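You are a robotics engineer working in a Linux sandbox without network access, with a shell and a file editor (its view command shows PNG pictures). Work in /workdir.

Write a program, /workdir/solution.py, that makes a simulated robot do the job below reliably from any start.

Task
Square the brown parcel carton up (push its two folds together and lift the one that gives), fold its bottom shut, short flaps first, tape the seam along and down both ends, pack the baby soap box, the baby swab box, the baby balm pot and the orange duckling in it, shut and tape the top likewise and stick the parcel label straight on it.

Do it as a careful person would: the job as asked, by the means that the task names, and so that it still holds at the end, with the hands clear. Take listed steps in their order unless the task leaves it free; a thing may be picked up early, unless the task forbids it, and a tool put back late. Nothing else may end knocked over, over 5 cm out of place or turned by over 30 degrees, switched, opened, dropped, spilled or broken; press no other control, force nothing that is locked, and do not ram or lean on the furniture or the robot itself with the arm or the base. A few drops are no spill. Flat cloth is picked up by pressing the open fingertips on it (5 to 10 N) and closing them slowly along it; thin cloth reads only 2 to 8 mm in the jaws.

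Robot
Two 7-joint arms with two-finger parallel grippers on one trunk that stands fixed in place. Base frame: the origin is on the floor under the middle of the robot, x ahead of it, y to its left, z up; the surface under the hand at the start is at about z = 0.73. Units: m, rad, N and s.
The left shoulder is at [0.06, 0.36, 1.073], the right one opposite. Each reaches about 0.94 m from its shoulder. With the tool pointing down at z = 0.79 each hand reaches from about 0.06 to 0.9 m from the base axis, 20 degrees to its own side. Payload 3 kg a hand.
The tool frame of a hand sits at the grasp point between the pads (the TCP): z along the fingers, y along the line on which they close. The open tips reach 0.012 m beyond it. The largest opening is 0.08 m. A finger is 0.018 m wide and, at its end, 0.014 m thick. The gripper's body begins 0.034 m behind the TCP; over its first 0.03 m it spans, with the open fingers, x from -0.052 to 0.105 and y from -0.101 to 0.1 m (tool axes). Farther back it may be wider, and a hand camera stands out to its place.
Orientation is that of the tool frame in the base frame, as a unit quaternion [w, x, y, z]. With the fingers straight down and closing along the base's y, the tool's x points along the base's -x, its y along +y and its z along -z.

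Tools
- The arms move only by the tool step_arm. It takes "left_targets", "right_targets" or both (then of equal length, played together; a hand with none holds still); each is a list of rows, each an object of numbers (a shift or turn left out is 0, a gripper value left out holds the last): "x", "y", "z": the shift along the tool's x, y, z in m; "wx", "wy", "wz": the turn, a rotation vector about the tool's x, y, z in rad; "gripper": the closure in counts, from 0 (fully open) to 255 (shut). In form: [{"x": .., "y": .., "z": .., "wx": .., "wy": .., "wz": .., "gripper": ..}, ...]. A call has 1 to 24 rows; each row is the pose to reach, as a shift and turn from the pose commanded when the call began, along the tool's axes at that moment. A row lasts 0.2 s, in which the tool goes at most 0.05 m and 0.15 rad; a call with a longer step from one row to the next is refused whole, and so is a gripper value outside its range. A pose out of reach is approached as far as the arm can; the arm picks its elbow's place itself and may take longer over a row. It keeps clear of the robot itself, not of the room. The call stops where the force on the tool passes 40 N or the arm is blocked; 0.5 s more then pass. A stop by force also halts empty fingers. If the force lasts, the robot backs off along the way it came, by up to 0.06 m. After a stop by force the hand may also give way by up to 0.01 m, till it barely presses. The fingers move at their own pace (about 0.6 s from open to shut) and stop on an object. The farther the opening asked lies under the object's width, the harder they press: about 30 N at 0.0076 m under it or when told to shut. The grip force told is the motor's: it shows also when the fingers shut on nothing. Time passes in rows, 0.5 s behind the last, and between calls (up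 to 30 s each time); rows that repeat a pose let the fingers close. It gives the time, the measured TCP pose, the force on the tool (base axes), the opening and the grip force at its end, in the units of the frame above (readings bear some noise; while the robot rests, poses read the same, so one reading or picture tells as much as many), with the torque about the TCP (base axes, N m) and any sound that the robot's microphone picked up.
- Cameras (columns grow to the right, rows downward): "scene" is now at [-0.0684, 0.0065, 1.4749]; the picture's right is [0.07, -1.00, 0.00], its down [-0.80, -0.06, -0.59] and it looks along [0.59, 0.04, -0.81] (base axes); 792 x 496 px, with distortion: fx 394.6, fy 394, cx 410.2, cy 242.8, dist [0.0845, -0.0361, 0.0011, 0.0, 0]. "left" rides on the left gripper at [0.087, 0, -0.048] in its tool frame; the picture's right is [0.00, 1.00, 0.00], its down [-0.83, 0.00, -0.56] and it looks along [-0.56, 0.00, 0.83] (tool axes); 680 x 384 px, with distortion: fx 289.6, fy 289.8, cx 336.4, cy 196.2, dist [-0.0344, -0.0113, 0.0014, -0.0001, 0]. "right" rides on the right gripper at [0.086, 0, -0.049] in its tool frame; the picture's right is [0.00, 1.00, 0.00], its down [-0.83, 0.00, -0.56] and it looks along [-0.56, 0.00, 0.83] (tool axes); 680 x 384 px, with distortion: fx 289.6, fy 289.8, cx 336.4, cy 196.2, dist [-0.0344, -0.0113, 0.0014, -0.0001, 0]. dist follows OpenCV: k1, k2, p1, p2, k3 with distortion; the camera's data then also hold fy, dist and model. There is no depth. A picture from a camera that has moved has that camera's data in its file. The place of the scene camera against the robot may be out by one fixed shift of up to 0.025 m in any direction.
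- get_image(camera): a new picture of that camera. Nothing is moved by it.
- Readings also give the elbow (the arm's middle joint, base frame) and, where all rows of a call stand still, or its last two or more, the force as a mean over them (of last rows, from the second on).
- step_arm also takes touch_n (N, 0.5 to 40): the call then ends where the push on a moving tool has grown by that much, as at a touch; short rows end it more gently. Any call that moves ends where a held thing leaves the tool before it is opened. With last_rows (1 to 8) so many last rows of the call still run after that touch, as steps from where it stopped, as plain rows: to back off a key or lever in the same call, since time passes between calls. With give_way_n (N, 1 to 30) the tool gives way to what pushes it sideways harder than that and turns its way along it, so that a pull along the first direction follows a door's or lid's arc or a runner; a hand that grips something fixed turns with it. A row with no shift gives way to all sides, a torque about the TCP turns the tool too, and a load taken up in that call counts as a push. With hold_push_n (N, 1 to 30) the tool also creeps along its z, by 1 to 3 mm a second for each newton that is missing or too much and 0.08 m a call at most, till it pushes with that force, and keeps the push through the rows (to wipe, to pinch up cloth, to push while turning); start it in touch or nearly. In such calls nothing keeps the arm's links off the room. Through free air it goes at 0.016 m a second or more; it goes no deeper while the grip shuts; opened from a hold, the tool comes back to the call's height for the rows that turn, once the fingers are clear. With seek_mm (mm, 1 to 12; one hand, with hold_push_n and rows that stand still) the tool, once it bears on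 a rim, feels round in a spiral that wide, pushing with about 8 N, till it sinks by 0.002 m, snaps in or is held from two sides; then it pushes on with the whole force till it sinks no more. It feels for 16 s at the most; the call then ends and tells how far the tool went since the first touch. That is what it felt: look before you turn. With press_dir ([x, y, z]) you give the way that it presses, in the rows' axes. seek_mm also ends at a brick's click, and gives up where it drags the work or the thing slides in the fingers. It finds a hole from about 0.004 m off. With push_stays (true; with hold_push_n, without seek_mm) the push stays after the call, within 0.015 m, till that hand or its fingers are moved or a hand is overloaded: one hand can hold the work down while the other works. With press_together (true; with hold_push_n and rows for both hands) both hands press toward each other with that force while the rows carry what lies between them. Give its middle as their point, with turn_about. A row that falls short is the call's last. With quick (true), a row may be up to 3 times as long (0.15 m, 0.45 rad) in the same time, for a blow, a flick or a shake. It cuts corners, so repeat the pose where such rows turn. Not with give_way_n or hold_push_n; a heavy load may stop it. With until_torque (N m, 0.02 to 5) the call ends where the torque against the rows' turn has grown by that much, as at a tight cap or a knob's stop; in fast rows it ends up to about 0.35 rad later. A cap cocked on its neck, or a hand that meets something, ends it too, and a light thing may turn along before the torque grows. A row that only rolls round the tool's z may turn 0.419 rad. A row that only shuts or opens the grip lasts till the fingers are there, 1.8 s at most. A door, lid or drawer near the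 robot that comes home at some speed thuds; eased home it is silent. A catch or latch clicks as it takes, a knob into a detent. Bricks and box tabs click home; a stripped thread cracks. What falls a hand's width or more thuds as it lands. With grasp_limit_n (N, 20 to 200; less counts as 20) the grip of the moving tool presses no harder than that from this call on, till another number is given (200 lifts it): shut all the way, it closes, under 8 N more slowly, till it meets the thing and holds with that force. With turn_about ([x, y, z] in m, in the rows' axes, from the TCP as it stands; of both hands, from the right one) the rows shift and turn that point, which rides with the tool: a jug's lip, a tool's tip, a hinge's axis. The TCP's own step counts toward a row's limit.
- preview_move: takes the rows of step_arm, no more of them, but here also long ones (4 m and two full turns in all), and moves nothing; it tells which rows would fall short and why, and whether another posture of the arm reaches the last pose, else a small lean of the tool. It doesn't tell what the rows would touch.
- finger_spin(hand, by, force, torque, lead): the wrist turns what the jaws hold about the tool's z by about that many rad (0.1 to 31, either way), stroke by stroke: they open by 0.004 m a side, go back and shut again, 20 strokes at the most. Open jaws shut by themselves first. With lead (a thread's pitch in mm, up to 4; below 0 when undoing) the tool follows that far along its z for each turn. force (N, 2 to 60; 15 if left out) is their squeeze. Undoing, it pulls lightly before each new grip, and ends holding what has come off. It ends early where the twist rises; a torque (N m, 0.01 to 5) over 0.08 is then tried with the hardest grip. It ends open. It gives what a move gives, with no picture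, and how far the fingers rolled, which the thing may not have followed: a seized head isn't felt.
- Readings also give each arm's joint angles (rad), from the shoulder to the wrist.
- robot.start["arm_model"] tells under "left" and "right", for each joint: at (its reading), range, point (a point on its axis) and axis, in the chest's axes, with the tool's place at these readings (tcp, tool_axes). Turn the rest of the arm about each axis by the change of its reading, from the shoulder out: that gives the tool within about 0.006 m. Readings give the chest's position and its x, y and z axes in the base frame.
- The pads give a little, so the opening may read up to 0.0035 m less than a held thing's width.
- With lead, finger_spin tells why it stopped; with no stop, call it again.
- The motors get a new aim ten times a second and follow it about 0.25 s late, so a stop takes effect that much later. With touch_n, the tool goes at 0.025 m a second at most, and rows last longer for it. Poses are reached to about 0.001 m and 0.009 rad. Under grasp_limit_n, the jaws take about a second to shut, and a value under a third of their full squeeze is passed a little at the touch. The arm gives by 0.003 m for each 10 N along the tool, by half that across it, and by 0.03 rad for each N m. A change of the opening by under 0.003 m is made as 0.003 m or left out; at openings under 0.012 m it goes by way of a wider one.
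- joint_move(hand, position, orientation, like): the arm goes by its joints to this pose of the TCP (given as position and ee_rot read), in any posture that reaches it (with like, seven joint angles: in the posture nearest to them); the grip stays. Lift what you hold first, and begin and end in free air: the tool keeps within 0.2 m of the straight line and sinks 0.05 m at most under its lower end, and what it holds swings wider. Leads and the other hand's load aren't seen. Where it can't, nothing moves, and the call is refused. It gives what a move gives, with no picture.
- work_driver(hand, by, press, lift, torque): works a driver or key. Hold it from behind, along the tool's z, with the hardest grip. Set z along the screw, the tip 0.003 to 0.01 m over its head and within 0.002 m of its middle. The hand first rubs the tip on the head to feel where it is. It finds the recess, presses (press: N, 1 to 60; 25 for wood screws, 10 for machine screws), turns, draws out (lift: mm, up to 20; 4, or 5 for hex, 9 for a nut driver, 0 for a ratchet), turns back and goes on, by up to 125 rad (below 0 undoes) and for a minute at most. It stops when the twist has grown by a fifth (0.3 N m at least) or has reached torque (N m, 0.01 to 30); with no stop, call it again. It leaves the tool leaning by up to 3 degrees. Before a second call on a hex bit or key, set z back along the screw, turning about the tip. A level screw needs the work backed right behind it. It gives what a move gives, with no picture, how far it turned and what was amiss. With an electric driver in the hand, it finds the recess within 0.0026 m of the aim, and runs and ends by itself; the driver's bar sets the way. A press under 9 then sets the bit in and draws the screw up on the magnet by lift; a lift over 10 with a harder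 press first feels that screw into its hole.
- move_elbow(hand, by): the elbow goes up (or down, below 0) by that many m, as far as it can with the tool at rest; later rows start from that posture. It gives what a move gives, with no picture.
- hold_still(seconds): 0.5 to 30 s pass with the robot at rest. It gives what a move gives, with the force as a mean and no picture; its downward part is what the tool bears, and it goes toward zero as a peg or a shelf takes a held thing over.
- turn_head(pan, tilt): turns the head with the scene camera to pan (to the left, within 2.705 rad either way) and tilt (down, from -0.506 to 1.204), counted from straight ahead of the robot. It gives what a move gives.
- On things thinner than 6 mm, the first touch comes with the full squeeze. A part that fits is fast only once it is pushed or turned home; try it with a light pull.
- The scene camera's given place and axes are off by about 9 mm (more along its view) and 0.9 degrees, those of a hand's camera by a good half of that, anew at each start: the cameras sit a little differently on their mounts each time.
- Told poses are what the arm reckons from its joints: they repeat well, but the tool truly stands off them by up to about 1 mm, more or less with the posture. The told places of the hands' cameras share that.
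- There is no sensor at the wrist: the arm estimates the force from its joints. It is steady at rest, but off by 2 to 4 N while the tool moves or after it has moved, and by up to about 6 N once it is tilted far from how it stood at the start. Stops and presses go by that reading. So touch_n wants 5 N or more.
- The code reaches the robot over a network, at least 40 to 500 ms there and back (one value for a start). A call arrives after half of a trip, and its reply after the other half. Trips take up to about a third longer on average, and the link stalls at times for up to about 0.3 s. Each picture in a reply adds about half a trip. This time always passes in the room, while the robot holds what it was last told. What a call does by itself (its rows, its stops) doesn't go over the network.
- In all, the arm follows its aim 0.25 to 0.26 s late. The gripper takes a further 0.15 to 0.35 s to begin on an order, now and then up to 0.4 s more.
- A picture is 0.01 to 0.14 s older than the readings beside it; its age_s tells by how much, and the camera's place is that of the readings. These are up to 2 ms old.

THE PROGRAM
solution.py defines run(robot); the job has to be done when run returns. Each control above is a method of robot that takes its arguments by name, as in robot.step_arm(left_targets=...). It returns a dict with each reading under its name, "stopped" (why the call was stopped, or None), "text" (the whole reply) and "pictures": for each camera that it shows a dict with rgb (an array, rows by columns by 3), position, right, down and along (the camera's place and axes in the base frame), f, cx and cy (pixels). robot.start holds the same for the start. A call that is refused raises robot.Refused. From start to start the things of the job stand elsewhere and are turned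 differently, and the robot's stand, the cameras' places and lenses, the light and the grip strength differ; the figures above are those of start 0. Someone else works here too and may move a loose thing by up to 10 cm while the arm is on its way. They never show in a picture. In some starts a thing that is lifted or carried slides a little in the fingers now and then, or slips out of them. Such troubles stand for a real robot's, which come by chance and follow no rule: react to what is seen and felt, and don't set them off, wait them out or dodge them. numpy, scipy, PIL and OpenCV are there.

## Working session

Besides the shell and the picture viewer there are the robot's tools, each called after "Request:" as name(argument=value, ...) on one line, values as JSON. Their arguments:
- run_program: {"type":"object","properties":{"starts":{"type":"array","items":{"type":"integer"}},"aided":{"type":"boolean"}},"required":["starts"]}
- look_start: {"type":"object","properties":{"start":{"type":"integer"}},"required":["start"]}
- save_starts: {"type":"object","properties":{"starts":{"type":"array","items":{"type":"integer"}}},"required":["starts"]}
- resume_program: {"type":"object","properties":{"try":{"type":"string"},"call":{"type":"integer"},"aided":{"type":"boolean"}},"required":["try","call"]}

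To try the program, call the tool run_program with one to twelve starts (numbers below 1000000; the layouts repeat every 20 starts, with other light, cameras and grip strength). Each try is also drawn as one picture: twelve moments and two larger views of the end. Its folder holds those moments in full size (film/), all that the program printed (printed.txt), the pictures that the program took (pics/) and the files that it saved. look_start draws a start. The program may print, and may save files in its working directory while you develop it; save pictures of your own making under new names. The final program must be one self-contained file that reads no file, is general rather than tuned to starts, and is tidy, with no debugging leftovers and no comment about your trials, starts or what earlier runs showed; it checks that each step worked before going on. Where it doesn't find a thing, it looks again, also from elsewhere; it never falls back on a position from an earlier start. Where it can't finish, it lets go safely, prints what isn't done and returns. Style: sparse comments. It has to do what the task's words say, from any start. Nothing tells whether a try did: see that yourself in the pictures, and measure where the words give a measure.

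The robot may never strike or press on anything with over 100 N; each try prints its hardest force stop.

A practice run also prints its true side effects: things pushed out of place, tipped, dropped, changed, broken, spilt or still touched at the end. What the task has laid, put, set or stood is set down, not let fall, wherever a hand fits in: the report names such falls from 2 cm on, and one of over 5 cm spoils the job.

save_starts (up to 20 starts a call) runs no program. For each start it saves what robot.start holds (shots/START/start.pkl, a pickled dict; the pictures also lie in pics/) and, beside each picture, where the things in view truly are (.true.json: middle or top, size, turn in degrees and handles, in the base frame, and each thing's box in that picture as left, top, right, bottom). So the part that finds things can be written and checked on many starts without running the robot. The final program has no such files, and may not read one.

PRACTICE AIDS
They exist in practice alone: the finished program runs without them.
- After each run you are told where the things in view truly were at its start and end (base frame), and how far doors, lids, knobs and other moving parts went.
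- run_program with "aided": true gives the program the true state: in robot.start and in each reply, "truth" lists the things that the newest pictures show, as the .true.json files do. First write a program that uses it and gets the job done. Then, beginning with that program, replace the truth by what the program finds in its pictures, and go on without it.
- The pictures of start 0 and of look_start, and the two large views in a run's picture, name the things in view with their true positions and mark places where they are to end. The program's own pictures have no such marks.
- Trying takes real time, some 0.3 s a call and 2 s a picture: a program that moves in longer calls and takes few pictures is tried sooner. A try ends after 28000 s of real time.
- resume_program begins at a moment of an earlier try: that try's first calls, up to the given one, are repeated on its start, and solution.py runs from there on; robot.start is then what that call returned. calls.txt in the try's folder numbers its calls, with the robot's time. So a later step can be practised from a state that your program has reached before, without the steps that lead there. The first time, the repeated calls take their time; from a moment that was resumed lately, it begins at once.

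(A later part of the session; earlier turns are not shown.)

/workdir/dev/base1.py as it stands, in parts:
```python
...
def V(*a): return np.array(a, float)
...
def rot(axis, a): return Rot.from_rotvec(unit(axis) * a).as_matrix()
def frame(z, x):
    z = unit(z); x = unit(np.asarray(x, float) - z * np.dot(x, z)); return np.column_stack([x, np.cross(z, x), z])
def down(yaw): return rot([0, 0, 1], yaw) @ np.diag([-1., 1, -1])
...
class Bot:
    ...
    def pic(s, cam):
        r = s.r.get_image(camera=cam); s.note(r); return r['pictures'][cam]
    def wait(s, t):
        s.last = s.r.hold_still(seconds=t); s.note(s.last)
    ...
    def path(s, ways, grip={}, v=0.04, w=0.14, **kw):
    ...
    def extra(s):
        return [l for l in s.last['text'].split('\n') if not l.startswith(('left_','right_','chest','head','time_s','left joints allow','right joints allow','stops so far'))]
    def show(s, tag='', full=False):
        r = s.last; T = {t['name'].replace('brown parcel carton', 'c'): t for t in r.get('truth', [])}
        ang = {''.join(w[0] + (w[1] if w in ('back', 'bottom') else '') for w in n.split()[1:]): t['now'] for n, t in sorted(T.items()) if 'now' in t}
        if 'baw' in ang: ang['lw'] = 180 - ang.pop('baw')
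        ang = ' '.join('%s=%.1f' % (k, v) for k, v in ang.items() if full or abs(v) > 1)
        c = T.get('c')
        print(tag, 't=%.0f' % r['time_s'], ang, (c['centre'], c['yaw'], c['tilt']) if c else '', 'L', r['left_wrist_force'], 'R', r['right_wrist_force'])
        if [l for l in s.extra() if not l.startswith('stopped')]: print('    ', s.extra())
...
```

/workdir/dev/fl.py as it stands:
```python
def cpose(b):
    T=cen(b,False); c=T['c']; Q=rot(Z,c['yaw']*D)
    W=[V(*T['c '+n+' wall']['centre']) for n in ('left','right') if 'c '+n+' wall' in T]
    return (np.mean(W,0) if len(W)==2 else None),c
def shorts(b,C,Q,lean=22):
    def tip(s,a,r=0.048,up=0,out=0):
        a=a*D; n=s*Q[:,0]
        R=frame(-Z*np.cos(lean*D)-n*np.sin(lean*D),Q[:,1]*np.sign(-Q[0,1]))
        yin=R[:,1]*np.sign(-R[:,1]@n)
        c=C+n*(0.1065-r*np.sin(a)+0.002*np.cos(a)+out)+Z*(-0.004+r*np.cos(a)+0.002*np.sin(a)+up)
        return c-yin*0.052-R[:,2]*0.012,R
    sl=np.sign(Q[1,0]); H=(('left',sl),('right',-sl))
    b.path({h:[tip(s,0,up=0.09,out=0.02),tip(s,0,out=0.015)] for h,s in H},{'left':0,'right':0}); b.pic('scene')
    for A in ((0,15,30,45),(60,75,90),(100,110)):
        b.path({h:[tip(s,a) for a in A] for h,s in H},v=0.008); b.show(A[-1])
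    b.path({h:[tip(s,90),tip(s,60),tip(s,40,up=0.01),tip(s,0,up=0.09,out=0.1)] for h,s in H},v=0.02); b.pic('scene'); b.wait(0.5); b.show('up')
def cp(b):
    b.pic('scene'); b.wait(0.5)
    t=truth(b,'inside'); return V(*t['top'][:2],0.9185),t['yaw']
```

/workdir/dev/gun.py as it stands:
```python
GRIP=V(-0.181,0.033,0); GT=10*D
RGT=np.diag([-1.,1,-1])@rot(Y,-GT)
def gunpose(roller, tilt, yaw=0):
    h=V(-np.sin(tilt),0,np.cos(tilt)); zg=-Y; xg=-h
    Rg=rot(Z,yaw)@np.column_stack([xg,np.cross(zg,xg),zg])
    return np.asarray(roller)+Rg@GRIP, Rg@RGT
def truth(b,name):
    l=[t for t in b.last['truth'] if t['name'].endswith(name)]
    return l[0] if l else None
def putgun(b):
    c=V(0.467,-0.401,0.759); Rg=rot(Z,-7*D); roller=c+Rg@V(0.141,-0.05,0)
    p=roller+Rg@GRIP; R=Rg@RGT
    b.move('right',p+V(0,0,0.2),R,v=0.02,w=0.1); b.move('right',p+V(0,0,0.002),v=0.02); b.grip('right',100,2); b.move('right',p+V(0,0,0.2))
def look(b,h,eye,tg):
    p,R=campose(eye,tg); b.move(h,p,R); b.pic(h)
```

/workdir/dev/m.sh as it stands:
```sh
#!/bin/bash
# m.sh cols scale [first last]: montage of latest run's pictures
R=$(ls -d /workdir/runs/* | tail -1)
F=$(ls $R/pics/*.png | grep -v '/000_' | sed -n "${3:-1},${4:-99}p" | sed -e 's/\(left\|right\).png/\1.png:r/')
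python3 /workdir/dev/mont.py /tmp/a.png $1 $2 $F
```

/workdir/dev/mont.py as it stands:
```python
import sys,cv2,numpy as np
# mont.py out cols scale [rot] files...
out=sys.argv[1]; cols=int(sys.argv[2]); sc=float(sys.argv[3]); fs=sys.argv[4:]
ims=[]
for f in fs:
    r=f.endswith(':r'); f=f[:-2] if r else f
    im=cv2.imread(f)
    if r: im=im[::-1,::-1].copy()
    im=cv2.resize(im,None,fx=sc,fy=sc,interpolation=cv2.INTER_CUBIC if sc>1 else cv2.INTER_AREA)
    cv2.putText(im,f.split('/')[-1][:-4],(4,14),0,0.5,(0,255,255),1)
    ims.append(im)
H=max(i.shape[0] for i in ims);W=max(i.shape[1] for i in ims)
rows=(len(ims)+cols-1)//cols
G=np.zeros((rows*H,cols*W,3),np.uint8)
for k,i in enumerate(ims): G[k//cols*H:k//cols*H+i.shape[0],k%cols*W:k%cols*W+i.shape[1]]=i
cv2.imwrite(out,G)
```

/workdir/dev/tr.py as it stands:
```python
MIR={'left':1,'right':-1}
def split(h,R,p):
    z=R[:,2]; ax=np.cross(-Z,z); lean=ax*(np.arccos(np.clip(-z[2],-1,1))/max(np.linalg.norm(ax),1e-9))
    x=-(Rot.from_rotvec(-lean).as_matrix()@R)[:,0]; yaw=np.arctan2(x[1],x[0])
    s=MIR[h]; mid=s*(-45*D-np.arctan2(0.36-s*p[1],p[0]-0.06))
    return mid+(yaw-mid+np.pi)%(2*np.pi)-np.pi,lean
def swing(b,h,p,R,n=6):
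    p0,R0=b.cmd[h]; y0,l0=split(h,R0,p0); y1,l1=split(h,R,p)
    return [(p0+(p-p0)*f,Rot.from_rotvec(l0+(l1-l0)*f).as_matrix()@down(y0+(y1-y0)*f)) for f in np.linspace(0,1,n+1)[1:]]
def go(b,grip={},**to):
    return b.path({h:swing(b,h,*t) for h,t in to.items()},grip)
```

View /workdir/start0/pics/000_scene.png

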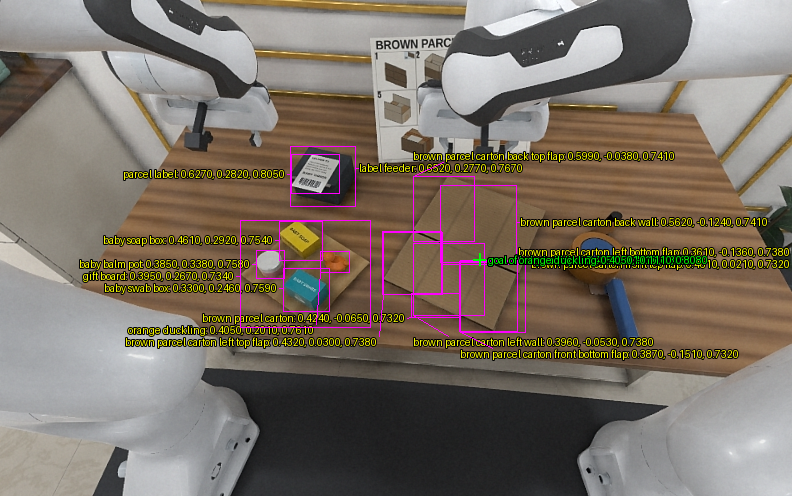

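```bash
cd /workdir; cat > dev/e26.py <<'EOF'
def clamp(P,az,th,beta,s,gap,half=0.109):
    n=s*rot(Z,az*D)@X
    up=rot(s*n,th*D)@Z; be=beta*D
    R=frame(-n*np.cos(be)-up*np.sin(be),n*np.sin(be)-up*np.cos(be))
    return P+n*(half+gap+0.012*np.cos(be)+0.009*abs(np.sin(be))),R
def run(robot):
    b = Bot(robot); C=V(0.473,-0.1235,0.893); az=36
    def both(P,az,th,be,gap,up=0): return {h:clamp(P+up*Z,az,th,be,s,gap) for h,s in MIR.items()}
    def run_(L,**kw):
        b.path({h:[w[h] for w in L] for h in MIR},**kw)
        c=truth(b,'inside'); cc=truth(b,'carton')
        print(c and c['top'],cc and (cc['yaw'],cc['tilt']),b.last['left_wrist_force'],b.last['right_wrist_force'],np.round(b.last['left_joint angles'],1),np.round(b.last['right_joint angles'],1),b.extra())
    go(b,{'left':0,'right':0},**both(C,az,0,82,0.02,0.08)); b.pic('scene')
    g=-0.0035
    run_([both(C,az,0,82,0.02)]); run_([both(C,az,0,82,0.002)],v=0.01); run_([both(C,az,0,82,g)],v=0.003)
    E=V(0.49,-0.12,0.893)
    run_([both(C,az,0,82,g,0.008)],v=0.01)
    run_([both(C+(E-C)*f,az+(90-az)*f,0,82,g,0.008) for f in np.linspace(0.1,1,10)],v=0.02,w=0.1); b.pic('scene')
    run_([both(E,90,0,82,g)],v=0.004)
    C=V(0.49,-0.12,0.832); az=90
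    run_([both(E,90,0,82,0.02),both(E,90,0,45,0.03),both(C,90,0,45,0.015)]); b.pic('scene')
    run_([both(C,az,0,45,0.002)],v=0.01); run_([both(C,az,0,45,g)],v=0.003)
    P=V(0.49,-0.12,0.93)
    run_([both(P,az,0,45,g)],v=0.015); b.pic('scene')
    for A in ((15,30,45),(60,75,90),(105,120,135),(150,165,180)):
        run_([both(P,90,t,45-75*t/180,g) for t in A],v=0.02,w=0.07); b.pic('scene')
    E=V(0.49,-0.12,0.8165)
    run_([both(E,90,180,-30,g,0.01)],v=0.02); run_([both(E,90,180,-30,g,-0.001)],v=0.004); b.pic('scene')
    run_([both(E,90,180,-30,0.02,-0.001),both(E,90,180,-30,0.04,0.2)],v=0.02)
    go(b,left=(V(0.45,0.3,1.05),down(0)),right=(V(0.45,-0.45,1.05),down(0))); b.pic('scene'); b.wait(0.5); b.show('end',True)
EOF
cat dev/base1.py dev/sq.py dev/fl.py dev/gun.py dev/tr.py dev/e26.py > solution.py
```

```text
(no output)
```

Request:
resume_program(try="045_start19", call=189, aided=true)

```text
start 19: the program ran to its end; ended at 392 s after 30 calls; force stops 0; side effects: none; picture: runs/047_start19/film.png
truly, at the start (base frame, m): brown parcel carton middle [0.496, -0.112, 0.732], turned 0.0 degrees; baby soap box middle [0.394, 0.339, 0.754], turned 5.0 degrees; brown parcel carton inside top [0.496, -0.162, 0.808], turned 0.0 degrees; baby swab box middle [0.516, 0.272, 0.759], turned 15.0 degrees; baby balm pot middle [0.411, 0.252, 0.758], turned -79.0 degrees; orange duckling middle [0.5, 0.359, 0.761], turned -149.0 degrees; parcel label middle [0.673, 0.147, 0.805], turned -67.0 degrees; brown parcel carton left bottom flap middle [0.466, -0.202, 0.738], turned to 0.0 degrees (shut 90.0, open 0.0); brown parcel carton left wall middle [0.465, -0.112, 0.738], turned to 2.0 degrees (shut 90.0, open 0.0); brown parcel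 carton front bottom flap middle [0.496, -0.206, 0.732], turned to 0.0 degrees (shut 90.0, open 0.0); brown parcel carton back bottom flap middle [0.646, -0.206, 0.741], turned to 0.0 degrees (shut 90.0, open 0.0); brown parcel carton back wall middle [0.645, -0.112, 0.741], turned to 178.0 degrees (shut 90.0, open 0.0); brown parcel carton left top flap middle [0.465, -0.022, 0.738], turned to 0.0 degrees (shut 90.0, open 0.0); gift board middle [0.457, 0.307, 0.734], turned -79.0 degrees; brown parcel carton front top flap middle [0.495, -0.018, 0.732], turned to 0.0 degrees (shut 90.0, open 0.0); blue tape gun middle [0.467, -0.401, 0.759], turned -7.0 degrees
truly, at the end (base frame, m): brown parcel carton middle [0.305, -0.12, 0.861], turned -88.0 degrees; baby soap box middle [0.394, 0.339, 0.754], turned 5.0 degrees; brown parcel carton inside top [0.382, -0.117, 0.911], turned -88.0 degrees; baby swab box middle [0.516, 0.272, 0.759], turned 15.0 degrees; baby balm pot middle [0.411, 0.252, 0.758], turned -79.0 degrees; orange duckling middle [0.5, 0.359, 0.761], turned -149.0 degrees; parcel label middle [0.673, 0.147, 0.805], turned -67.0 degrees; brown parcel carton right wall middle [0.386, -0.227, 0.861], turned to 87.6 degrees (shut 90.0, open 0.0); blue tape gun middle [0.47, -0.402, 0.759], turned -7.0 degrees; brown parcel carton right bottom flap middle [0.386, -0.189, 0.913], turned to 89.8 degrees (shut 90.0, open 0.0); gift board middle [0.457, 0.307, 0.734], turned -79.0 degrees; brown parcel carton back bottom flap middle [0.421, -0.122, 0.917], turned to 90.1 degrees (shut 90.0, open 0.0); brown parcel carton right top flap middle [0.386, -0.226, 0.772], turned to 0.8 degrees (shut 90.0, open 0.0); brown parcel carton left wall middle [0.378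, -0.013, 0.861], turned to 87.6 degrees (shut 90.0, open 0.0); brown parcel carton front bottom flap middle [0.343, -0.119, 0.917], turned to 90.1 degrees (shut 90.0, open 0.0); brown parcel carton back wall middle [0.459, -0.12, 0.861], turned to 92.4 degrees (shut 90.0, open 0.0)
truly, parts that move: brown parcel carton left bottom flap turns from 90 (shut) to 0 (open) degrees: 0 at the start, 0 to 89.9 on the way, 89.8 at the end; brown parcel carton left wall turns from 90 (shut) to 0 (open) degrees: 2 at the start, 2 to 87.7 on the way, 87.6 at the end; brown parcel carton front bottom flap turns from 90 (shut) to 0 (open) degrees: 0 at the start, 0 to 90.2 on the way, 90.1 at the end; brown parcel carton back bottom flap turns from 90 (shut) to 0 (open) degrees: 0 at the start, 0 to 90.2 on the way, 90.1 at the end; brown parcel carton back wall turns from 90 (shut) to 0 (open) degrees: 178 at the start, 92.3 to 178 on the way, 92.4 at the end; brown parcel carton left top flap turns from 90 (shut) to 0 (open) degrees: 0 at the start, -1.3 to 0 on the way, -1.2 at the end; brown parcel carton front top flap turns from 90 (shut) to 0 (open) degrees: 0 at the start, 0 to 0.6 on the way, 0.6 at the end; brown parcel carton right bottom flap turns from 90 (shut) to 0 (open) degrees: 89.9 at the start, 89.8 to 89.9 on the way, 89.8 at the end
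.   0.6  0.4 -0.6] []
[0.475, -0.122, 0.911] (-144.0, 90) [-0.9, -1.1, -2.6] [0.5, -2.2, 1.8] [ 0.8  0.6 -0.2  1.7  0.3  0.9 -2.1] [-0.  -0.3  0.6  2.9  0.5  0.3 -0.5] []
[0.473, -0.118, 0.911] (-141.0, 90) [0.7, 1.1, -3.1] [-2.0, -3.8, 1.3] [ 0.9  0.6 -0.2  1.7  0.3  0.9 -2.1] [-0.  -0.3  0.6  2.9  0.5  0.3 -0.5] []
[0.473, -0.118, 0.911] (-141.0, 90) [2.0, 0.7, -1.3] [-0.1, -3.1, 0.9] [ 0.9  0.6 -0.2  1.7  0.3  0.9 -2.1] [-0.  -0.3  0.6  2.9  0.5  0.4 -0.5] []
[0.503, -0.117, 0.911] (-88.0, 90) [0.2, 4.5, -3.2] [1.7, -5.9, 1.9] [ 1.   0.3 -0.4  2.2  0.4  0.6 -1.2] [-0.1 -0.   0.3  2.6  0.3  0.5 -1.5] []
[0.503, -0.117, 0.911] (-88.0, 90) [-0.1, 5.0, -0.8] [1.2, -7.0, 3.0] [ 1.1  0.3 -0.4  2.2  0.4  0.6 -1.2] [-0.1  0.   0.3  2.6  0.3  0.5 -1.5] []
[0.503, -0.117, 0.911] (-88.0, 90) [0.8, -1.4, -3.7] [1.8, -0.2, 4.9] [ 0.7  0.4 -0.1  2.3  1.6  0.7 -2.4] [-0.3  0.3  0.3  2.5  1.2  0.8 -2.6] []
[0.503, -0.117, 0.911] (-88.0, 90) [0.3, 0.0, -2.1] [1.6, -0.9, 4.8] [ 0.7  0.4 -0.1  2.2  1.6  0.7 -2.4] [-0.2  0.3  0.3  2.5  1.2  0.8 -2.6] []
[0.503, -0.117, 0.911] (-87.0, 90) [0.3, 3.0, -0.8] [1.3, -4.7, 4.0] [ 0.7  0.4 -0.1  2.2  1.6  0.6 -2.4] [-0.2  0.3  0.3  2.5  1.2  0.8 -2.6] []
[0.503, -0.118, 0.911] (-87.0, 90) [0.7, -0.5, -3.1] [2.1, 0.1, 3.6] [ 0.7  0.2 -0.1  2.3  1.4  0.6 -2.2] [-0.2 -0.   0.3  2.5  1.1  0.9 -2.3] []
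[0.501, -0.117, 0.911] (-88.0, 90) [1.3, 2.5, -4.7] [0.0, -1.9, 6.5] [ 0.5  0.4 -0.2  2.2  1.5  1.3 -1.7] [-0.3  0.3  0.2  2.3  1.   1.5 -1.8] []
[0.482, -0.117, 0.911] (-88.0, 90) [2.4, 2.9, -5.0] [2.3, -0.5, 7.8] [ 0.4  0.4 -0.1  2.3  1.8  1.5 -1.1] [-0.4  0.4  0.2  2.3  1.2  1.7 -1.2] []
[0.46, -0.117, 0.923] (-88.0, 100) [3.4, 3.6, -7.1] [1.9, -3.1, 5.4] [ 0.5  0.3 -0.   2.4  2.   1.2 -0.4] [-0.3  0.2  0.2  2.5  1.4  1.4 -0.4] []
[0.408, -0.118, 0.938] (-86.0, 106) [1.5, 4.6, -3.1] [2.0, -3.6, 4.6] [0.5 0.2 0.  2.3 1.7 0.8 0.7] [-0.2  0.1  0.2  2.5  1.2  1.2  0.6] []
[0.382, -0.117, 0.911] (-88.0, 90) [2.6, 5.5, -3.7] [2.2, -4.3, 6.2] [ 0.5  0.5 -0.   2.3  1.8  0.9  0.5] [-0.2  0.4  0.2  2.4  1.3  1.   0.4] []
[0.382, -0.117, 0.911] (-88.0, 90) [2.1, 5.2, -3.6] [2.6, -5.1, 5.1] [ 0.5  0.5 -0.   2.2  1.8  0.9  0.5] [-0.2  0.4  0.2  2.4  1.3  1.   0.4] []
[0.382, -0.117, 0.911] (-88.0, 90) [2.3, -2.4, -5.5] [3.6, 1.0, 3.5] [ 0.5 -0.  -0.   2.4  1.5  0.9  0.9] [-0.3 -0.1  0.1  2.5  1.1  1.3  0.8] []
end t=392 babof=90.1 fbof=90.1 lw=87.6 rbof=89.8 rtf=0.8 rw=87.6 ([0.305, -0.12, 0.861], -88.0, 90) L [1.7, -1.8, -3.3] R [1.5, -0.2, 2.0]
```

```bash
cd /workdir; head -5 runs/047_start19/printed.txt; bash dev/m.sh 3 0.7
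```

```text
[0.475, -0.122, 0.911] (-144.0, 90) [0.1, -1.6, -1.7] [1.0, -0.9, 1.7] [ 0.8  0.6 -0.2  1.7  0.3  0.9 -2.1] [ 0.  -0.3  0.6  3.   0.6  0.4 -0.6] []
[0.475, -0.122, 0.911] (-144.0, 90) [-0.9, -1.1, -2.6] [0.5, -2.2, 1.8] [ 0.8  0.6 -0.2  1.7  0.3  0.9 -2.1] [-0.  -0.3  0.6  2.9  0.5  0.3 -0.5] []
[0.473, -0.118, 0.911] (-141.0, 90) [0.7, 1.1, -3.1] [-2.0, -3.8, 1.3] [ 0.9  0.6 -0.2  1.7  0.3  0.9 -2.1] [-0.  -0.3  0.6  2.9  0.5  0.3 -0.5] []
[0.473, -0.118, 0.911] (-141.0, 90) [2.0, 0.7, -1.3] [-0.1, -3.1, 0.9] [ 0.9  0.6 -0.2  1.7  0.3  0.9 -2.1] [-0.  -0.3  0.6  2.9  0.5  0.4 -0.5] []
[0.503, -0.117, 0.911] (-88.0, 90) [0.2, 4.5, -3.2] [1.7, -5.9, 1.9] [ 1.   0.3 -0.4  2.2  0.4  0.6 -1.2] [-0.1 -0.   0.3  2.6  0.3  0.5 -1.5] []
```

View /tmp/a.png

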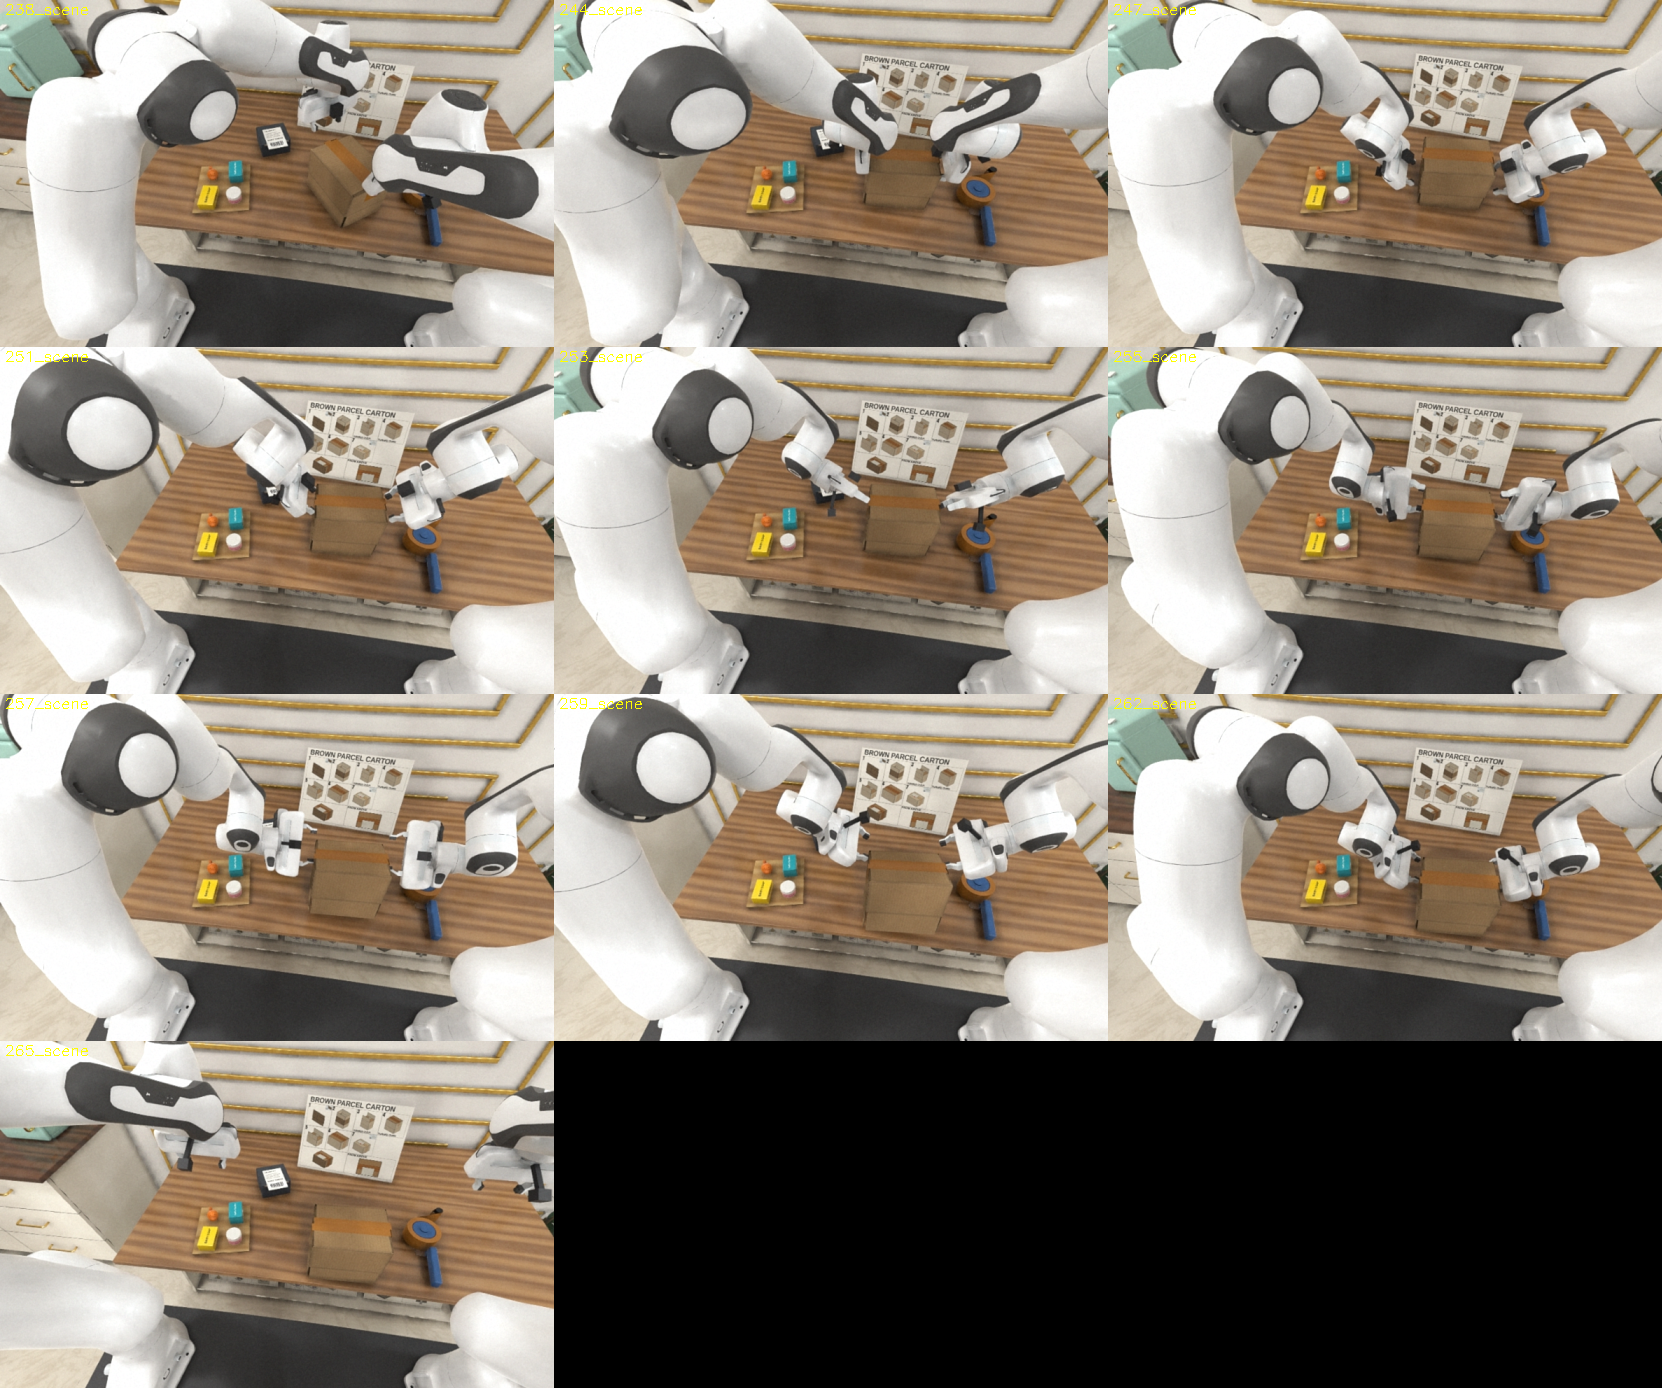

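```bash
cd /workdir; python3 - <<'EOF'
s=open('dev/e26.py').read()
s=s.replace("g=-0.0035","g=-0.007")
s=s.replace("run_([both(C,az,0,82,g)],v=0.003)","[run_([both(C,az,0,82,k)]*2,v=0.003) for k in (-0.002,-0.004,g)]")
s=s.replace("run_([both(C,az,0,45,g)],v=0.003)","[run_([both(C,az,0,45,k)]*2,v=0.003) for k in (-0.002,-0.004,g)]")
s=s.replace(",np.round(b.last['left_joint angles'],1),np.round(b.last['right_joint angles'],1)","")
open('dev/e26.py','w').write(s)
EOF
cat dev/base1.py dev/sq.py dev/fl.py dev/gun.py dev/tr.py dev/e26.py > solution.py
```

```text
(no output)
```

Request:
resume_program(try="045_start19", call=189, aided=true)

```text
start 19: the program ran to its end; ended at 397 s after 34 calls; force stops 0; side effects: none; picture: runs/048_start19/film.png
truly, at the start (base frame, m): brown parcel carton middle [0.496, -0.112, 0.732], turned 0.0 degrees; baby soap box middle [0.394, 0.339, 0.754], turned 5.0 degrees; brown parcel carton inside top [0.496, -0.162, 0.808], turned 0.0 degrees; baby swab box middle [0.516, 0.272, 0.759], turned 15.0 degrees; baby balm pot middle [0.411, 0.252, 0.758], turned -79.0 degrees; orange duckling middle [0.5, 0.359, 0.761], turned -149.0 degrees; parcel label middle [0.673, 0.147, 0.805], turned -67.0 degrees; brown parcel carton left bottom flap middle [0.466, -0.202, 0.738], turned to 0.0 degrees (shut 90.0, open 0.0); brown parcel carton left wall middle [0.465, -0.112, 0.738], turned to 2.0 degrees (shut 90.0, open 0.0); brown parcel carton front bottom flap middle [0.496, -0.206, 0.732], turned to 0.0 degrees (shut 90.0, open 0.0); brown parcel carton back bottom flap middle [0.646, -0.206, 0.741], turned to 0.0 degrees (shut 90.0, open 0.0); brown parcel carton back wall middle [0.645, -0.112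, 0.741], turned to 178.0 degrees (shut 90.0, open 0.0); brown parcel carton left top flap middle [0.465, -0.022, 0.738], turned to 0.0 degrees (shut 90.0, open 0.0); gift board middle [0.457, 0.307, 0.734], turned -79.0 degrees; brown parcel carton front top flap middle [0.495, -0.018, 0.732], turned to 0.0 degrees (shut 90.0, open 0.0); blue tape gun middle [0.467, -0.401, 0.759], turned -7.0 degrees
truly, at the end (base frame, m): brown parcel carton middle [0.436, -0.108, 0.885], turned -84.0 degrees; baby soap box middle [0.394, 0.339, 0.754], turned 5.0 degrees; baby swab box middle [0.516, 0.272, 0.759], turned 15.0 degrees; baby balm pot middle [0.411, 0.252, 0.758], turned -79.0 degrees; orange duckling middle [0.5, 0.359, 0.761], turned -149.0 degrees; parcel label middle [0.673, 0.147, 0.805], turned -67.0 degrees; blue tape gun middle [0.47, -0.402, 0.759], turned -7.0 degrees; gift board middle [0.457, 0.307, 0.734], turned -79.0 degrees; brown parcel carton right wall middle [0.447, -0.217, 0.809], turned to 87.6 degrees (shut 90.0, open 0.0); brown parcel carton right top flap middle [0.358, -0.226, 0.809], turned to 0.8 degrees (shut 90.0, open 0.0); brown parcel carton right bottom flap middle [0.495, -0.173, 0.807], turned to 89.8 degrees (shut 90.0, open 0.0); brown parcel carton front top flap middle [0.342, -0.117, 0.884], turned to 1.5 degrees (shut 90.0, open 0.0); brown parcel carton left wall middle [0.425, -0.004, 0.808], turned to 87.6 degrees (shut 90.0, open 0.0); label feeder middle [0.696, 0.158, 0.767], turned -67.0 degrees; brown parcel carton front bottom flap middle [0.491, -0.102, 0.847], turned to 90.1 degrees (shut 90.0, open 0.0); brown parcel carton left top flap middle [0.336, -0.013, 0.808], turned to -1.1 degrees (shut 90.0,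 open 0.0)
truly, parts that move: brown parcel carton left bottom flap turns from 90 (shut) to 0 (open) degrees: 0 at the start, 0 to 89.9 on the way, 89.8 at the end; brown parcel carton left wall turns from 90 (shut) to 0 (open) degrees: 2 at the start, 2 to 87.7 on the way, 87.6 at the end; brown parcel carton front bottom flap turns from 90 (shut) to 0 (open) degrees: 0 at the start, 0 to 90.2 on the way, 90.1 at the end; brown parcel carton back bottom flap turns from 90 (shut) to 0 (open) degrees: 0 at the start, 0 to 90.2 on the way, 90.1 at the end; brown parcel carton back wall turns from 90 (shut) to 0 (open) degrees: 178 at the start, 92.3 to 178 on the way, 92.4 at the end; brown parcel carton left top flap turns from 90 (shut) to 0 (open) degrees: 0 at the start, -1.3 to 0 on the way, -1.1 at the end; brown parcel carton front top flap turns from 90 (shut) to 0 (open) degrees: 0 at the start, 0 to 1.5 on the way, 1.5 at the end; brown parcel carton right bottom flap turns from 90 (shut) to 0 (open) degrees: 89.9 at the start, 89.8 to 89.9 on the way, 89.8 at the end
[0.475, -0.122, 0.911] (-144.0, 90) [0.1, -1.6, -1.9] [1.3, -0.9, 1.7] []
[0.475, -0.122, 0.911] (-144.0, 90) [-1.4, -0.7, -2.3] [0.0, -1.8, 2.7] []
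[0.473, -0.118, 0.911] (-142.0, 90) [-0.7, -1.0, -3.7] [-0.3, -2.7, 1.1] []
[0.474, -0.118, 0.911] (-141.0, 90) [1.6, 0.3, -2.6] [-1.3, -3.5, 1.6] []
[0.474, -0.118, 0.911] (-141.0, 90) [8.1, 4.3, -2.2] [-8.4, -7.0, 2.1] []
[0.474, -0.118, 0.911] (-141.0, 90) [7.3, 5.0, -2.0] [-5.7, -6.1, 0.3] []
[0.51, -0.117, 0.911] (-87.0, 90) [2.2, 13.2, -0.1] [2.0, -16.4, 2.0] []
[0.51, -0.116, 0.911] (-88.0, 90) [0.5, 13.1, -0.3] [1.3, -15.0, 2.8] []
[0.51, -0.117, 0.911] (-88.0, 90) [1.3, -1.7, -1.7] [1.6, 0.7, 4.3] []
[0.51, -0.117, 0.911] (-88.0, 90) [3.3, -0.5, -2.9] [2.0, -0.9, 4.7] []
[0.51, -0.117, 0.911] (-87.0, 90) [2.3, 2.2, -2.3] [2.7, -2.6, 4.0] []
[0.51, -0.117, 0.911] (-87.0, 90) [1.4, 5.6, -2.8] [1.5, -7.2, 4.0] []
[0.51, -0.117, 0.911] (-88.0, 90) [0.8, 12.0, -3.4] [1.9, -13.4, 4.2] []
[0.51, -0.118, 0.911] (-87.0, 90) [1.5, -0.2, -3.3] [1.0, 0.1, 3.6] []
[0.505, -0.117, 0.911] (-88.0, 90) [1.6, 7.7, -4.2] [1.3, -8.0, 7.0] []
[0.484, -0.118, 0.91] (-88.0, 89) [3.8, 9.2, -0.1] [2.5, -7.1, 11.6] []
[0.46, -0.117, 0.921] (-88.0, 98) [2.5, 10.4, -5.9] [2.7, -8.3, 5.2] []
[0.408, -0.117, 0.943] (-88.0, 113) [2.4, 8.8, -5.4] [0.4, -8.0, 4.9] []
[0.424, -0.115, 0.898] (-87.0, 143) [1.7, 7.8, -6.5] [3.0, -9.5, 6.1] []
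[0.431, -0.115, 0.889] (-87.0, 148) [3.1, 7.1, -4.8] [2.2, -8.3, 6.4] []
None (-84.0, 180) [1.1, -0.9, -3.3] [0.4, 1.5, 3.7] []
end t=397 fbof=90.1 ftf=1.5 ltf=-1.1 lw=87.6 rbof=89.8 rtf=0.8 rw=87.6 ([0.436, -0.108, 0.885], -84.0, 180) L [-0.4, -1.9, -1.2] R [2.0, -0.6, 0.4]
```

```bash
cd /workdir; head -12 $(ls -d runs/* | tail -1)/printed.txt
```

```text
[0.475, -0.122, 0.911] (-144.0, 90) [0.1, -1.6, -1.9] [1.3, -0.9, 1.7] []
[0.475, -0.122, 0.911] (-144.0, 90) [-1.4, -0.7, -2.3] [0.0, -1.8, 2.7] []
[0.473, -0.118, 0.911] (-142.0, 90) [-0.7, -1.0, -3.7] [-0.3, -2.7, 1.1] []
[0.474, -0.118, 0.911] (-141.0, 90) [1.6, 0.3, -2.6] [-1.3, -3.5, 1.6] []
[0.474, -0.118, 0.911] (-141.0, 90) [8.1, 4.3, -2.2] [-8.4, -7.0, 2.1] []
[0.474, -0.118, 0.911] (-141.0, 90) [7.3, 5.0, -2.0] [-5.7, -6.1, 0.3] []
[0.51, -0.117, 0.911] (-87.0, 90) [2.2, 13.2, -0.1] [2.0, -16.4, 2.0] []
[0.51, -0.116, 0.911] (-88.0, 90) [0.5, 13.1, -0.3] [1.3, -15.0, 2.8] []
[0.51, -0.117, 0.911] (-88.0, 90) [1.3, -1.7, -1.7] [1.6, 0.7, 4.3] []
[0.51, -0.117, 0.911] (-88.0, 90) [3.3, -0.5, -2.9] [2.0, -0.9, 4.7] []
[0.51, -0.117, 0.911] (-87.0, 90) [2.3, 2.2, -2.3] [2.7, -2.6, 4.0] []
[0.51, -0.117, 0.911] (-87.0, 90) [1.4, 5.6, -2.8] [1.5, -7.2, 4.0] []
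```

```bash
cd /workdir; grep -n "" runs/048_start19/calls.txt | sed -n '188,204p' | cut -c1-110; cat > dev/e27.py <<'EOF'
def clamp(P,az,th,beta,s,gap,half=0.109):
    n=s*rot(Z,az*D)@X
    up=rot(s*n,th*D)@Z; be=beta*D
    R=frame(-n*np.cos(be)-up*np.sin(be),n*np.sin(be)-up*np.cos(be))
    return P+n*(half+gap+0.012*np.cos(be)+0.009*abs(np.sin(be))),R
def run(robot):
    b = Bot(robot)
    def both(P,az,th,be,gap,up=0): return {h:clamp(P+up*Z,az,th,be,s,gap) for h,s in MIR.items()}
    def run_(L,tag='',**kw):
        b.path({h:[w[h] for w in L] for h in MIR},**kw)
        c=truth(b,'inside'); cc=truth(b,'carton')
        if tag!='': print(tag,c and c['top'],cc and (cc['yaw'],cc['tilt']),b.last['left_wrist_force'],b.last['right_wrist_force'],b.extra())
    E=V(0.51,-0.117,0.893); g=-0.007
    run_([both(E,92,0,82,0.02)]); b.pic('scene')
    for be in (45,25,5):
        C=V(0.51,-0.117,0.87)
        run_([both(C,92,0,be,0.03),both(C,92,0,be,0.002)]); run_([both(C,92,0,be,g)]*2,be,v=0.003)
        for u in (0.005,0.015,0.03): run_([both(C,92,0,be,g,u)],u,v=0.004)
        b.pic('scene')
        run_([both(C,92,0,be,g,0)],v=0.004); run_([both(C,92,0,be,0.02,0)],'off')
EOF
cat dev/base1.py dev/sq.py dev/fl.py dev/gun.py dev/tr.py dev/e27.py > solution.py
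```

```text
188:188 337.2 s get_image
189:189 339.1 s step_arm
190:190 343.5 s step_arm
191:191 343.8 s get_image
192:192 345.9 s step_arm
193:193 347.1 s step_arm
194:194 348.5 s step_arm
195:195 349.7 s step_arm
196:196 350.9 s step_arm
197:197 351.9 s step_arm
198:198 354.6 s step_arm
199:199 354.9 s get_image
200:200 356.2 s step_arm
201:201 358.6 s step_arm
202:202 358.9 s get_image
203:203 360.3 s step_arm
204:204 361.6 s step_arm
```

Request:
resume_program(try="048_start19", call=200, aided=true)

```text
start 19: the program ran to its end; ended at 392 s after 26 calls; force stops 0; side effects: none; picture: runs/049_start19/film.png
truly, at the start (base frame, m): brown parcel carton middle [0.496, -0.112, 0.732], turned 0.0 degrees; baby soap box middle [0.394, 0.339, 0.754], turned 5.0 degrees; brown parcel carton inside top [0.496, -0.162, 0.808], turned 0.0 degrees; baby swab box middle [0.516, 0.272, 0.759], turned 15.0 degrees; baby balm pot middle [0.411, 0.252, 0.758], turned -79.0 degrees; orange duckling middle [0.5, 0.359, 0.761], turned -149.0 degrees; parcel label middle [0.673, 0.147, 0.805], turned -67.0 degrees; brown parcel carton left bottom flap middle [0.466, -0.202, 0.738], turned to 0.0 degrees (shut 90.0, open 0.0); brown parcel carton left wall middle [0.465, -0.112, 0.738], turned to 2.0 degrees (shut 90.0, open 0.0); brown parcel carton front bottom flap middle [0.496, -0.206, 0.732], turned to 0.0 degrees (shut 90.0, open 0.0); brown parcel carton back bottom flap middle [0.646, -0.206, 0.741], turned to 0.0 degrees (shut 90.0, open 0.0); brown parcel carton back wall middle [0.645, -0.112, 0.741], turned to 178.0 degrees (shut 90.0, open 0.0); brown parcel carton left top flap middle [0.465, -0.022, 0.738], turned to 0.0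 degrees (shut 90.0, open 0.0); gift board middle [0.457, 0.307, 0.734], turned -79.0 degrees; brown parcel carton front top flap middle [0.495, -0.018, 0.732], turned to 0.0 degrees (shut 90.0, open 0.0); blue tape gun middle [0.467, -0.401, 0.759], turned -7.0 degrees
truly, at the end (base frame, m): brown parcel carton middle [0.436, -0.117, 0.861], turned -86.0 degrees; baby soap box middle [0.394, 0.339, 0.754], turned 5.0 degrees; brown parcel carton inside top [0.512, -0.112, 0.911], turned -86.0 degrees; baby swab box middle [0.516, 0.272, 0.759], turned 15.0 degrees; baby balm pot middle [0.411, 0.252, 0.758], turned -79.0 degrees; orange duckling middle [0.5, 0.359, 0.761], turned -149.0 degrees; parcel label middle [0.673, 0.147, 0.805], turned -67.0 degrees; brown parcel carton left wall middle [0.505, -0.008, 0.861], turned to 87.6 degrees (shut 90.0, open 0.0); brown parcel carton right wall middle [0.521, -0.221, 0.861], turned to 87.6 degrees (shut 90.0, open 0.0); brown parcel carton left bottom flap middle [0.506, -0.046, 0.913], turned to 89.8 degrees (shut 90.0, open 0.0); brown parcel carton right bottom flap middle [0.519, -0.183, 0.913], turned to 89.8 degrees (shut 90.0, open 0.0); brown parcel carton right top flap middle [0.52, -0.221, 0.772], turned to 0.8 degrees (shut 90.0, open 0.0); brown parcel carton left top flap middle [0.505, -0.007, 0.772], turned to -1.3 degrees (shut 90.0, open 0.0); brown parcel carton front bottom flap middle [0.474, -0.114, 0.917], turned to 90.1 degrees (shut 90.0, open 0.0); brown parcel carton back bottom flap middle [0.551, -0.115, 0.917], turned to 90.1 degrees (shut 90.0, open 0.0); brown parcel carton back wall middle [0.589, -0.112, 0.861], turned to 92.4 degrees (shut 90.0, open 0.0)
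truly, parts that move: brown parcel carton left bottom flap turns from 90 (shut) to 0 (open) degrees: 0 at the start, 0 to 89.9 on the way, 89.8 at the end; brown parcel carton left wall turns from 90 (shut) to 0 (open) degrees: 2 at the start, 2 to 87.7 on the way, 87.6 at the end; brown parcel carton front bottom flap turns from 90 (shut) to 0 (open) degrees: 0 at the start, 0 to 90.2 on the way, 90.1 at the end; brown parcel carton back bottom flap turns from 90 (shut) to 0 (open) degrees: 0 at the start, 0 to 90.2 on the way, 90.1 at the end; brown parcel carton back wall turns from 90 (shut) to 0 (open) degrees: 178 at the start, 92.3 to 178 on the way, 92.4 at the end; brown parcel carton left top flap turns from 90 (shut) to 0 (open) degrees: 0 at the start, -1.3 to 0 on the way, -1.3 at the end; brown parcel carton front top flap turns from 90 (shut) to 0 (open) degrees: 0 at the start, 0 to 0 on the way, 0 at the end; brown parcel carton right bottom flap turns from 90 (shut) to 0 (open) degrees: 89.9 at the start, 89.8 to 89.9 on the way, 89.8 at the end
45 [0.512, -0.114, 0.911] (-86.0, 90) [0.1, 25.3, -4.2] [3.2, -26.2, 4.1] []
0.005 [0.512, -0.114, 0.911] (-86.0, 90) [0.6, 24.4, -4.1] [2.5, -26.7, 3.6] []
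0.015 [0.512, -0.114, 0.911] (-86.0, 90) [-0.4, 24.3, -3.9] [3.2, -25.5, 3.8] []
0.03 [0.512, -0.114, 0.911] (-86.0, 90) [0.1, 23.4, -4.9] [2.0, -25.5, 3.5] []
  !short left 0.007 [0.609, 0.323, -0.049, 2.283, 1.559, 0.646, -2.347] []
off [0.512, -0.115, 0.911] (-86.0, 90) [1.2, -0.8, -2.4] [2.0, 1.6, 4.4] []
25 [0.512, -0.112, 0.911] (-86.0, 90) [0.2, 16.2, -5.3] [2.7, -15.9, 4.1] []
0.005 [0.512, -0.112, 0.911] (-86.0, 90) [0.8, 15.9, -6.1] [1.1, -15.7, 4.5] []
0.015 [0.512, -0.112, 0.911] (-86.0, 90) [0.0, 16.0, -5.5] [2.2, -15.8, 4.2] []
0.03 [0.512, -0.111, 0.911] (-86.0, 90) [1.3, 15.8, -4.1] [3.1, -15.0, 3.7] []
off [0.512, -0.111, 0.911] (-86.0, 90) [1.4, 0.0, -4.4] [2.8, 1.8, 5.4] []
5 [0.513, -0.111, 0.911] (-86.0, 90) [-0.1, 17.3, -1.8] [0.0, -15.4, 14.6] []
0.005 [0.513, -0.112, 0.914] (-86.0, 90) [0.3, 16.8, -6.5] [3.2, -16.3, 5.2] []
0.015 [0.513, -0.112, 0.923] (-86.0, 90) [1.8, 16.3, -8.5] [2.6, -15.7, 4.8] []
0.03 [0.514, -0.112, 0.939] (-86.0, 90) [2.3, 14.6, -4.2] [2.6, -15.1, 3.5] []
off [0.512, -0.112, 0.911] (-86.0, 90) [2.8, -1.7, -4.0] [1.6, 2.8, 4.7] []
```

```bash
cd /workdir; cat > dev/e28.py <<'EOF'
def clamp(P,az,th,beta,s,gap,half=0.109):
    n=s*rot(Z,az*D)@X
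    up=rot(s*n,th*D)@Z; be=beta*D
    R=frame(-n*np.cos(be)-up*np.sin(be),n*np.sin(be)-up*np.cos(be))
    return P+n*(half+gap+0.012*np.cos(be)+0.009*abs(np.sin(be))),R
def run(robot):
    b = Bot(robot)
    def both(P,az,th,be,gap,up=0): return {h:clamp(P+up*Z,az,th,be,s,gap) for h,s in MIR.items()}
    def run_(L,tag='',**kw):
        b.path({h:[w[h] for w in L] for h in MIR},**kw)
        c=truth(b,'inside'); cc=truth(b,'carton')
        if tag!='': print(tag,c and c['top'],cc and (cc['yaw'],cc['tilt']),b.last['left_wrist_force'],b.last['right_wrist_force'],b.extra())
    E=V(0.51,-0.117,0.893); g=-0.007
    run_([both(E,92,0,82,0.02)]); b.pic('scene')
    C=V(0.51,-0.117,0.88)
    run_([both(C,92,0,45,0.03,0.1)]+[both(C,92,t,45-75*t/180,0.03,0.1) for t in range(30,181,30)]); b.pic('scene')
    for be in (-30,-20,-15,-10,-5):
        run_([both(C,92,180,be,0.03),both(C,92,180,be,0.002)]); run_([both(C,92,180,be,g)]*2,be,v=0.003)
        run_([both(C,92,180,be,g,0.02)],'  up',v=0.004)
        run_([both(C,92,180,be,g,0)],v=0.004); run_([both(C,92,180,be,0.02,0)])
    b.pic('scene')
    be=-30
    run_([both(C,92,180,be,0.03),both(C,92,180,be,0.0)])
    rows={}
    for h in MIR:
        R=b.cmd[h][1]; rows[h+'_targets']=[dict(zip('xyz',map(float,R.T@V(0,0,u)))) for u in (0,0,0,0,0,0,0,0,0.005,0.01,0.015,0.02)]
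    p,R=b.cmd['right']
    b.last=robot.step_arm(**rows,hold_push_n=12,press_together=True,turn_about=[float(x) for x in R.T@(C-p)])
    print(truth(b,'inside'),b.last['left_wrist_force'],b.last['right_wrist_force'],b.extra(),b.last['left_position'],b.last['right_position'])
EOF
cat dev/base1.py dev/sq.py dev/fl.py dev/gun.py dev/tr.py dev/e28.py > solution.py
```

```text
(no output)
```

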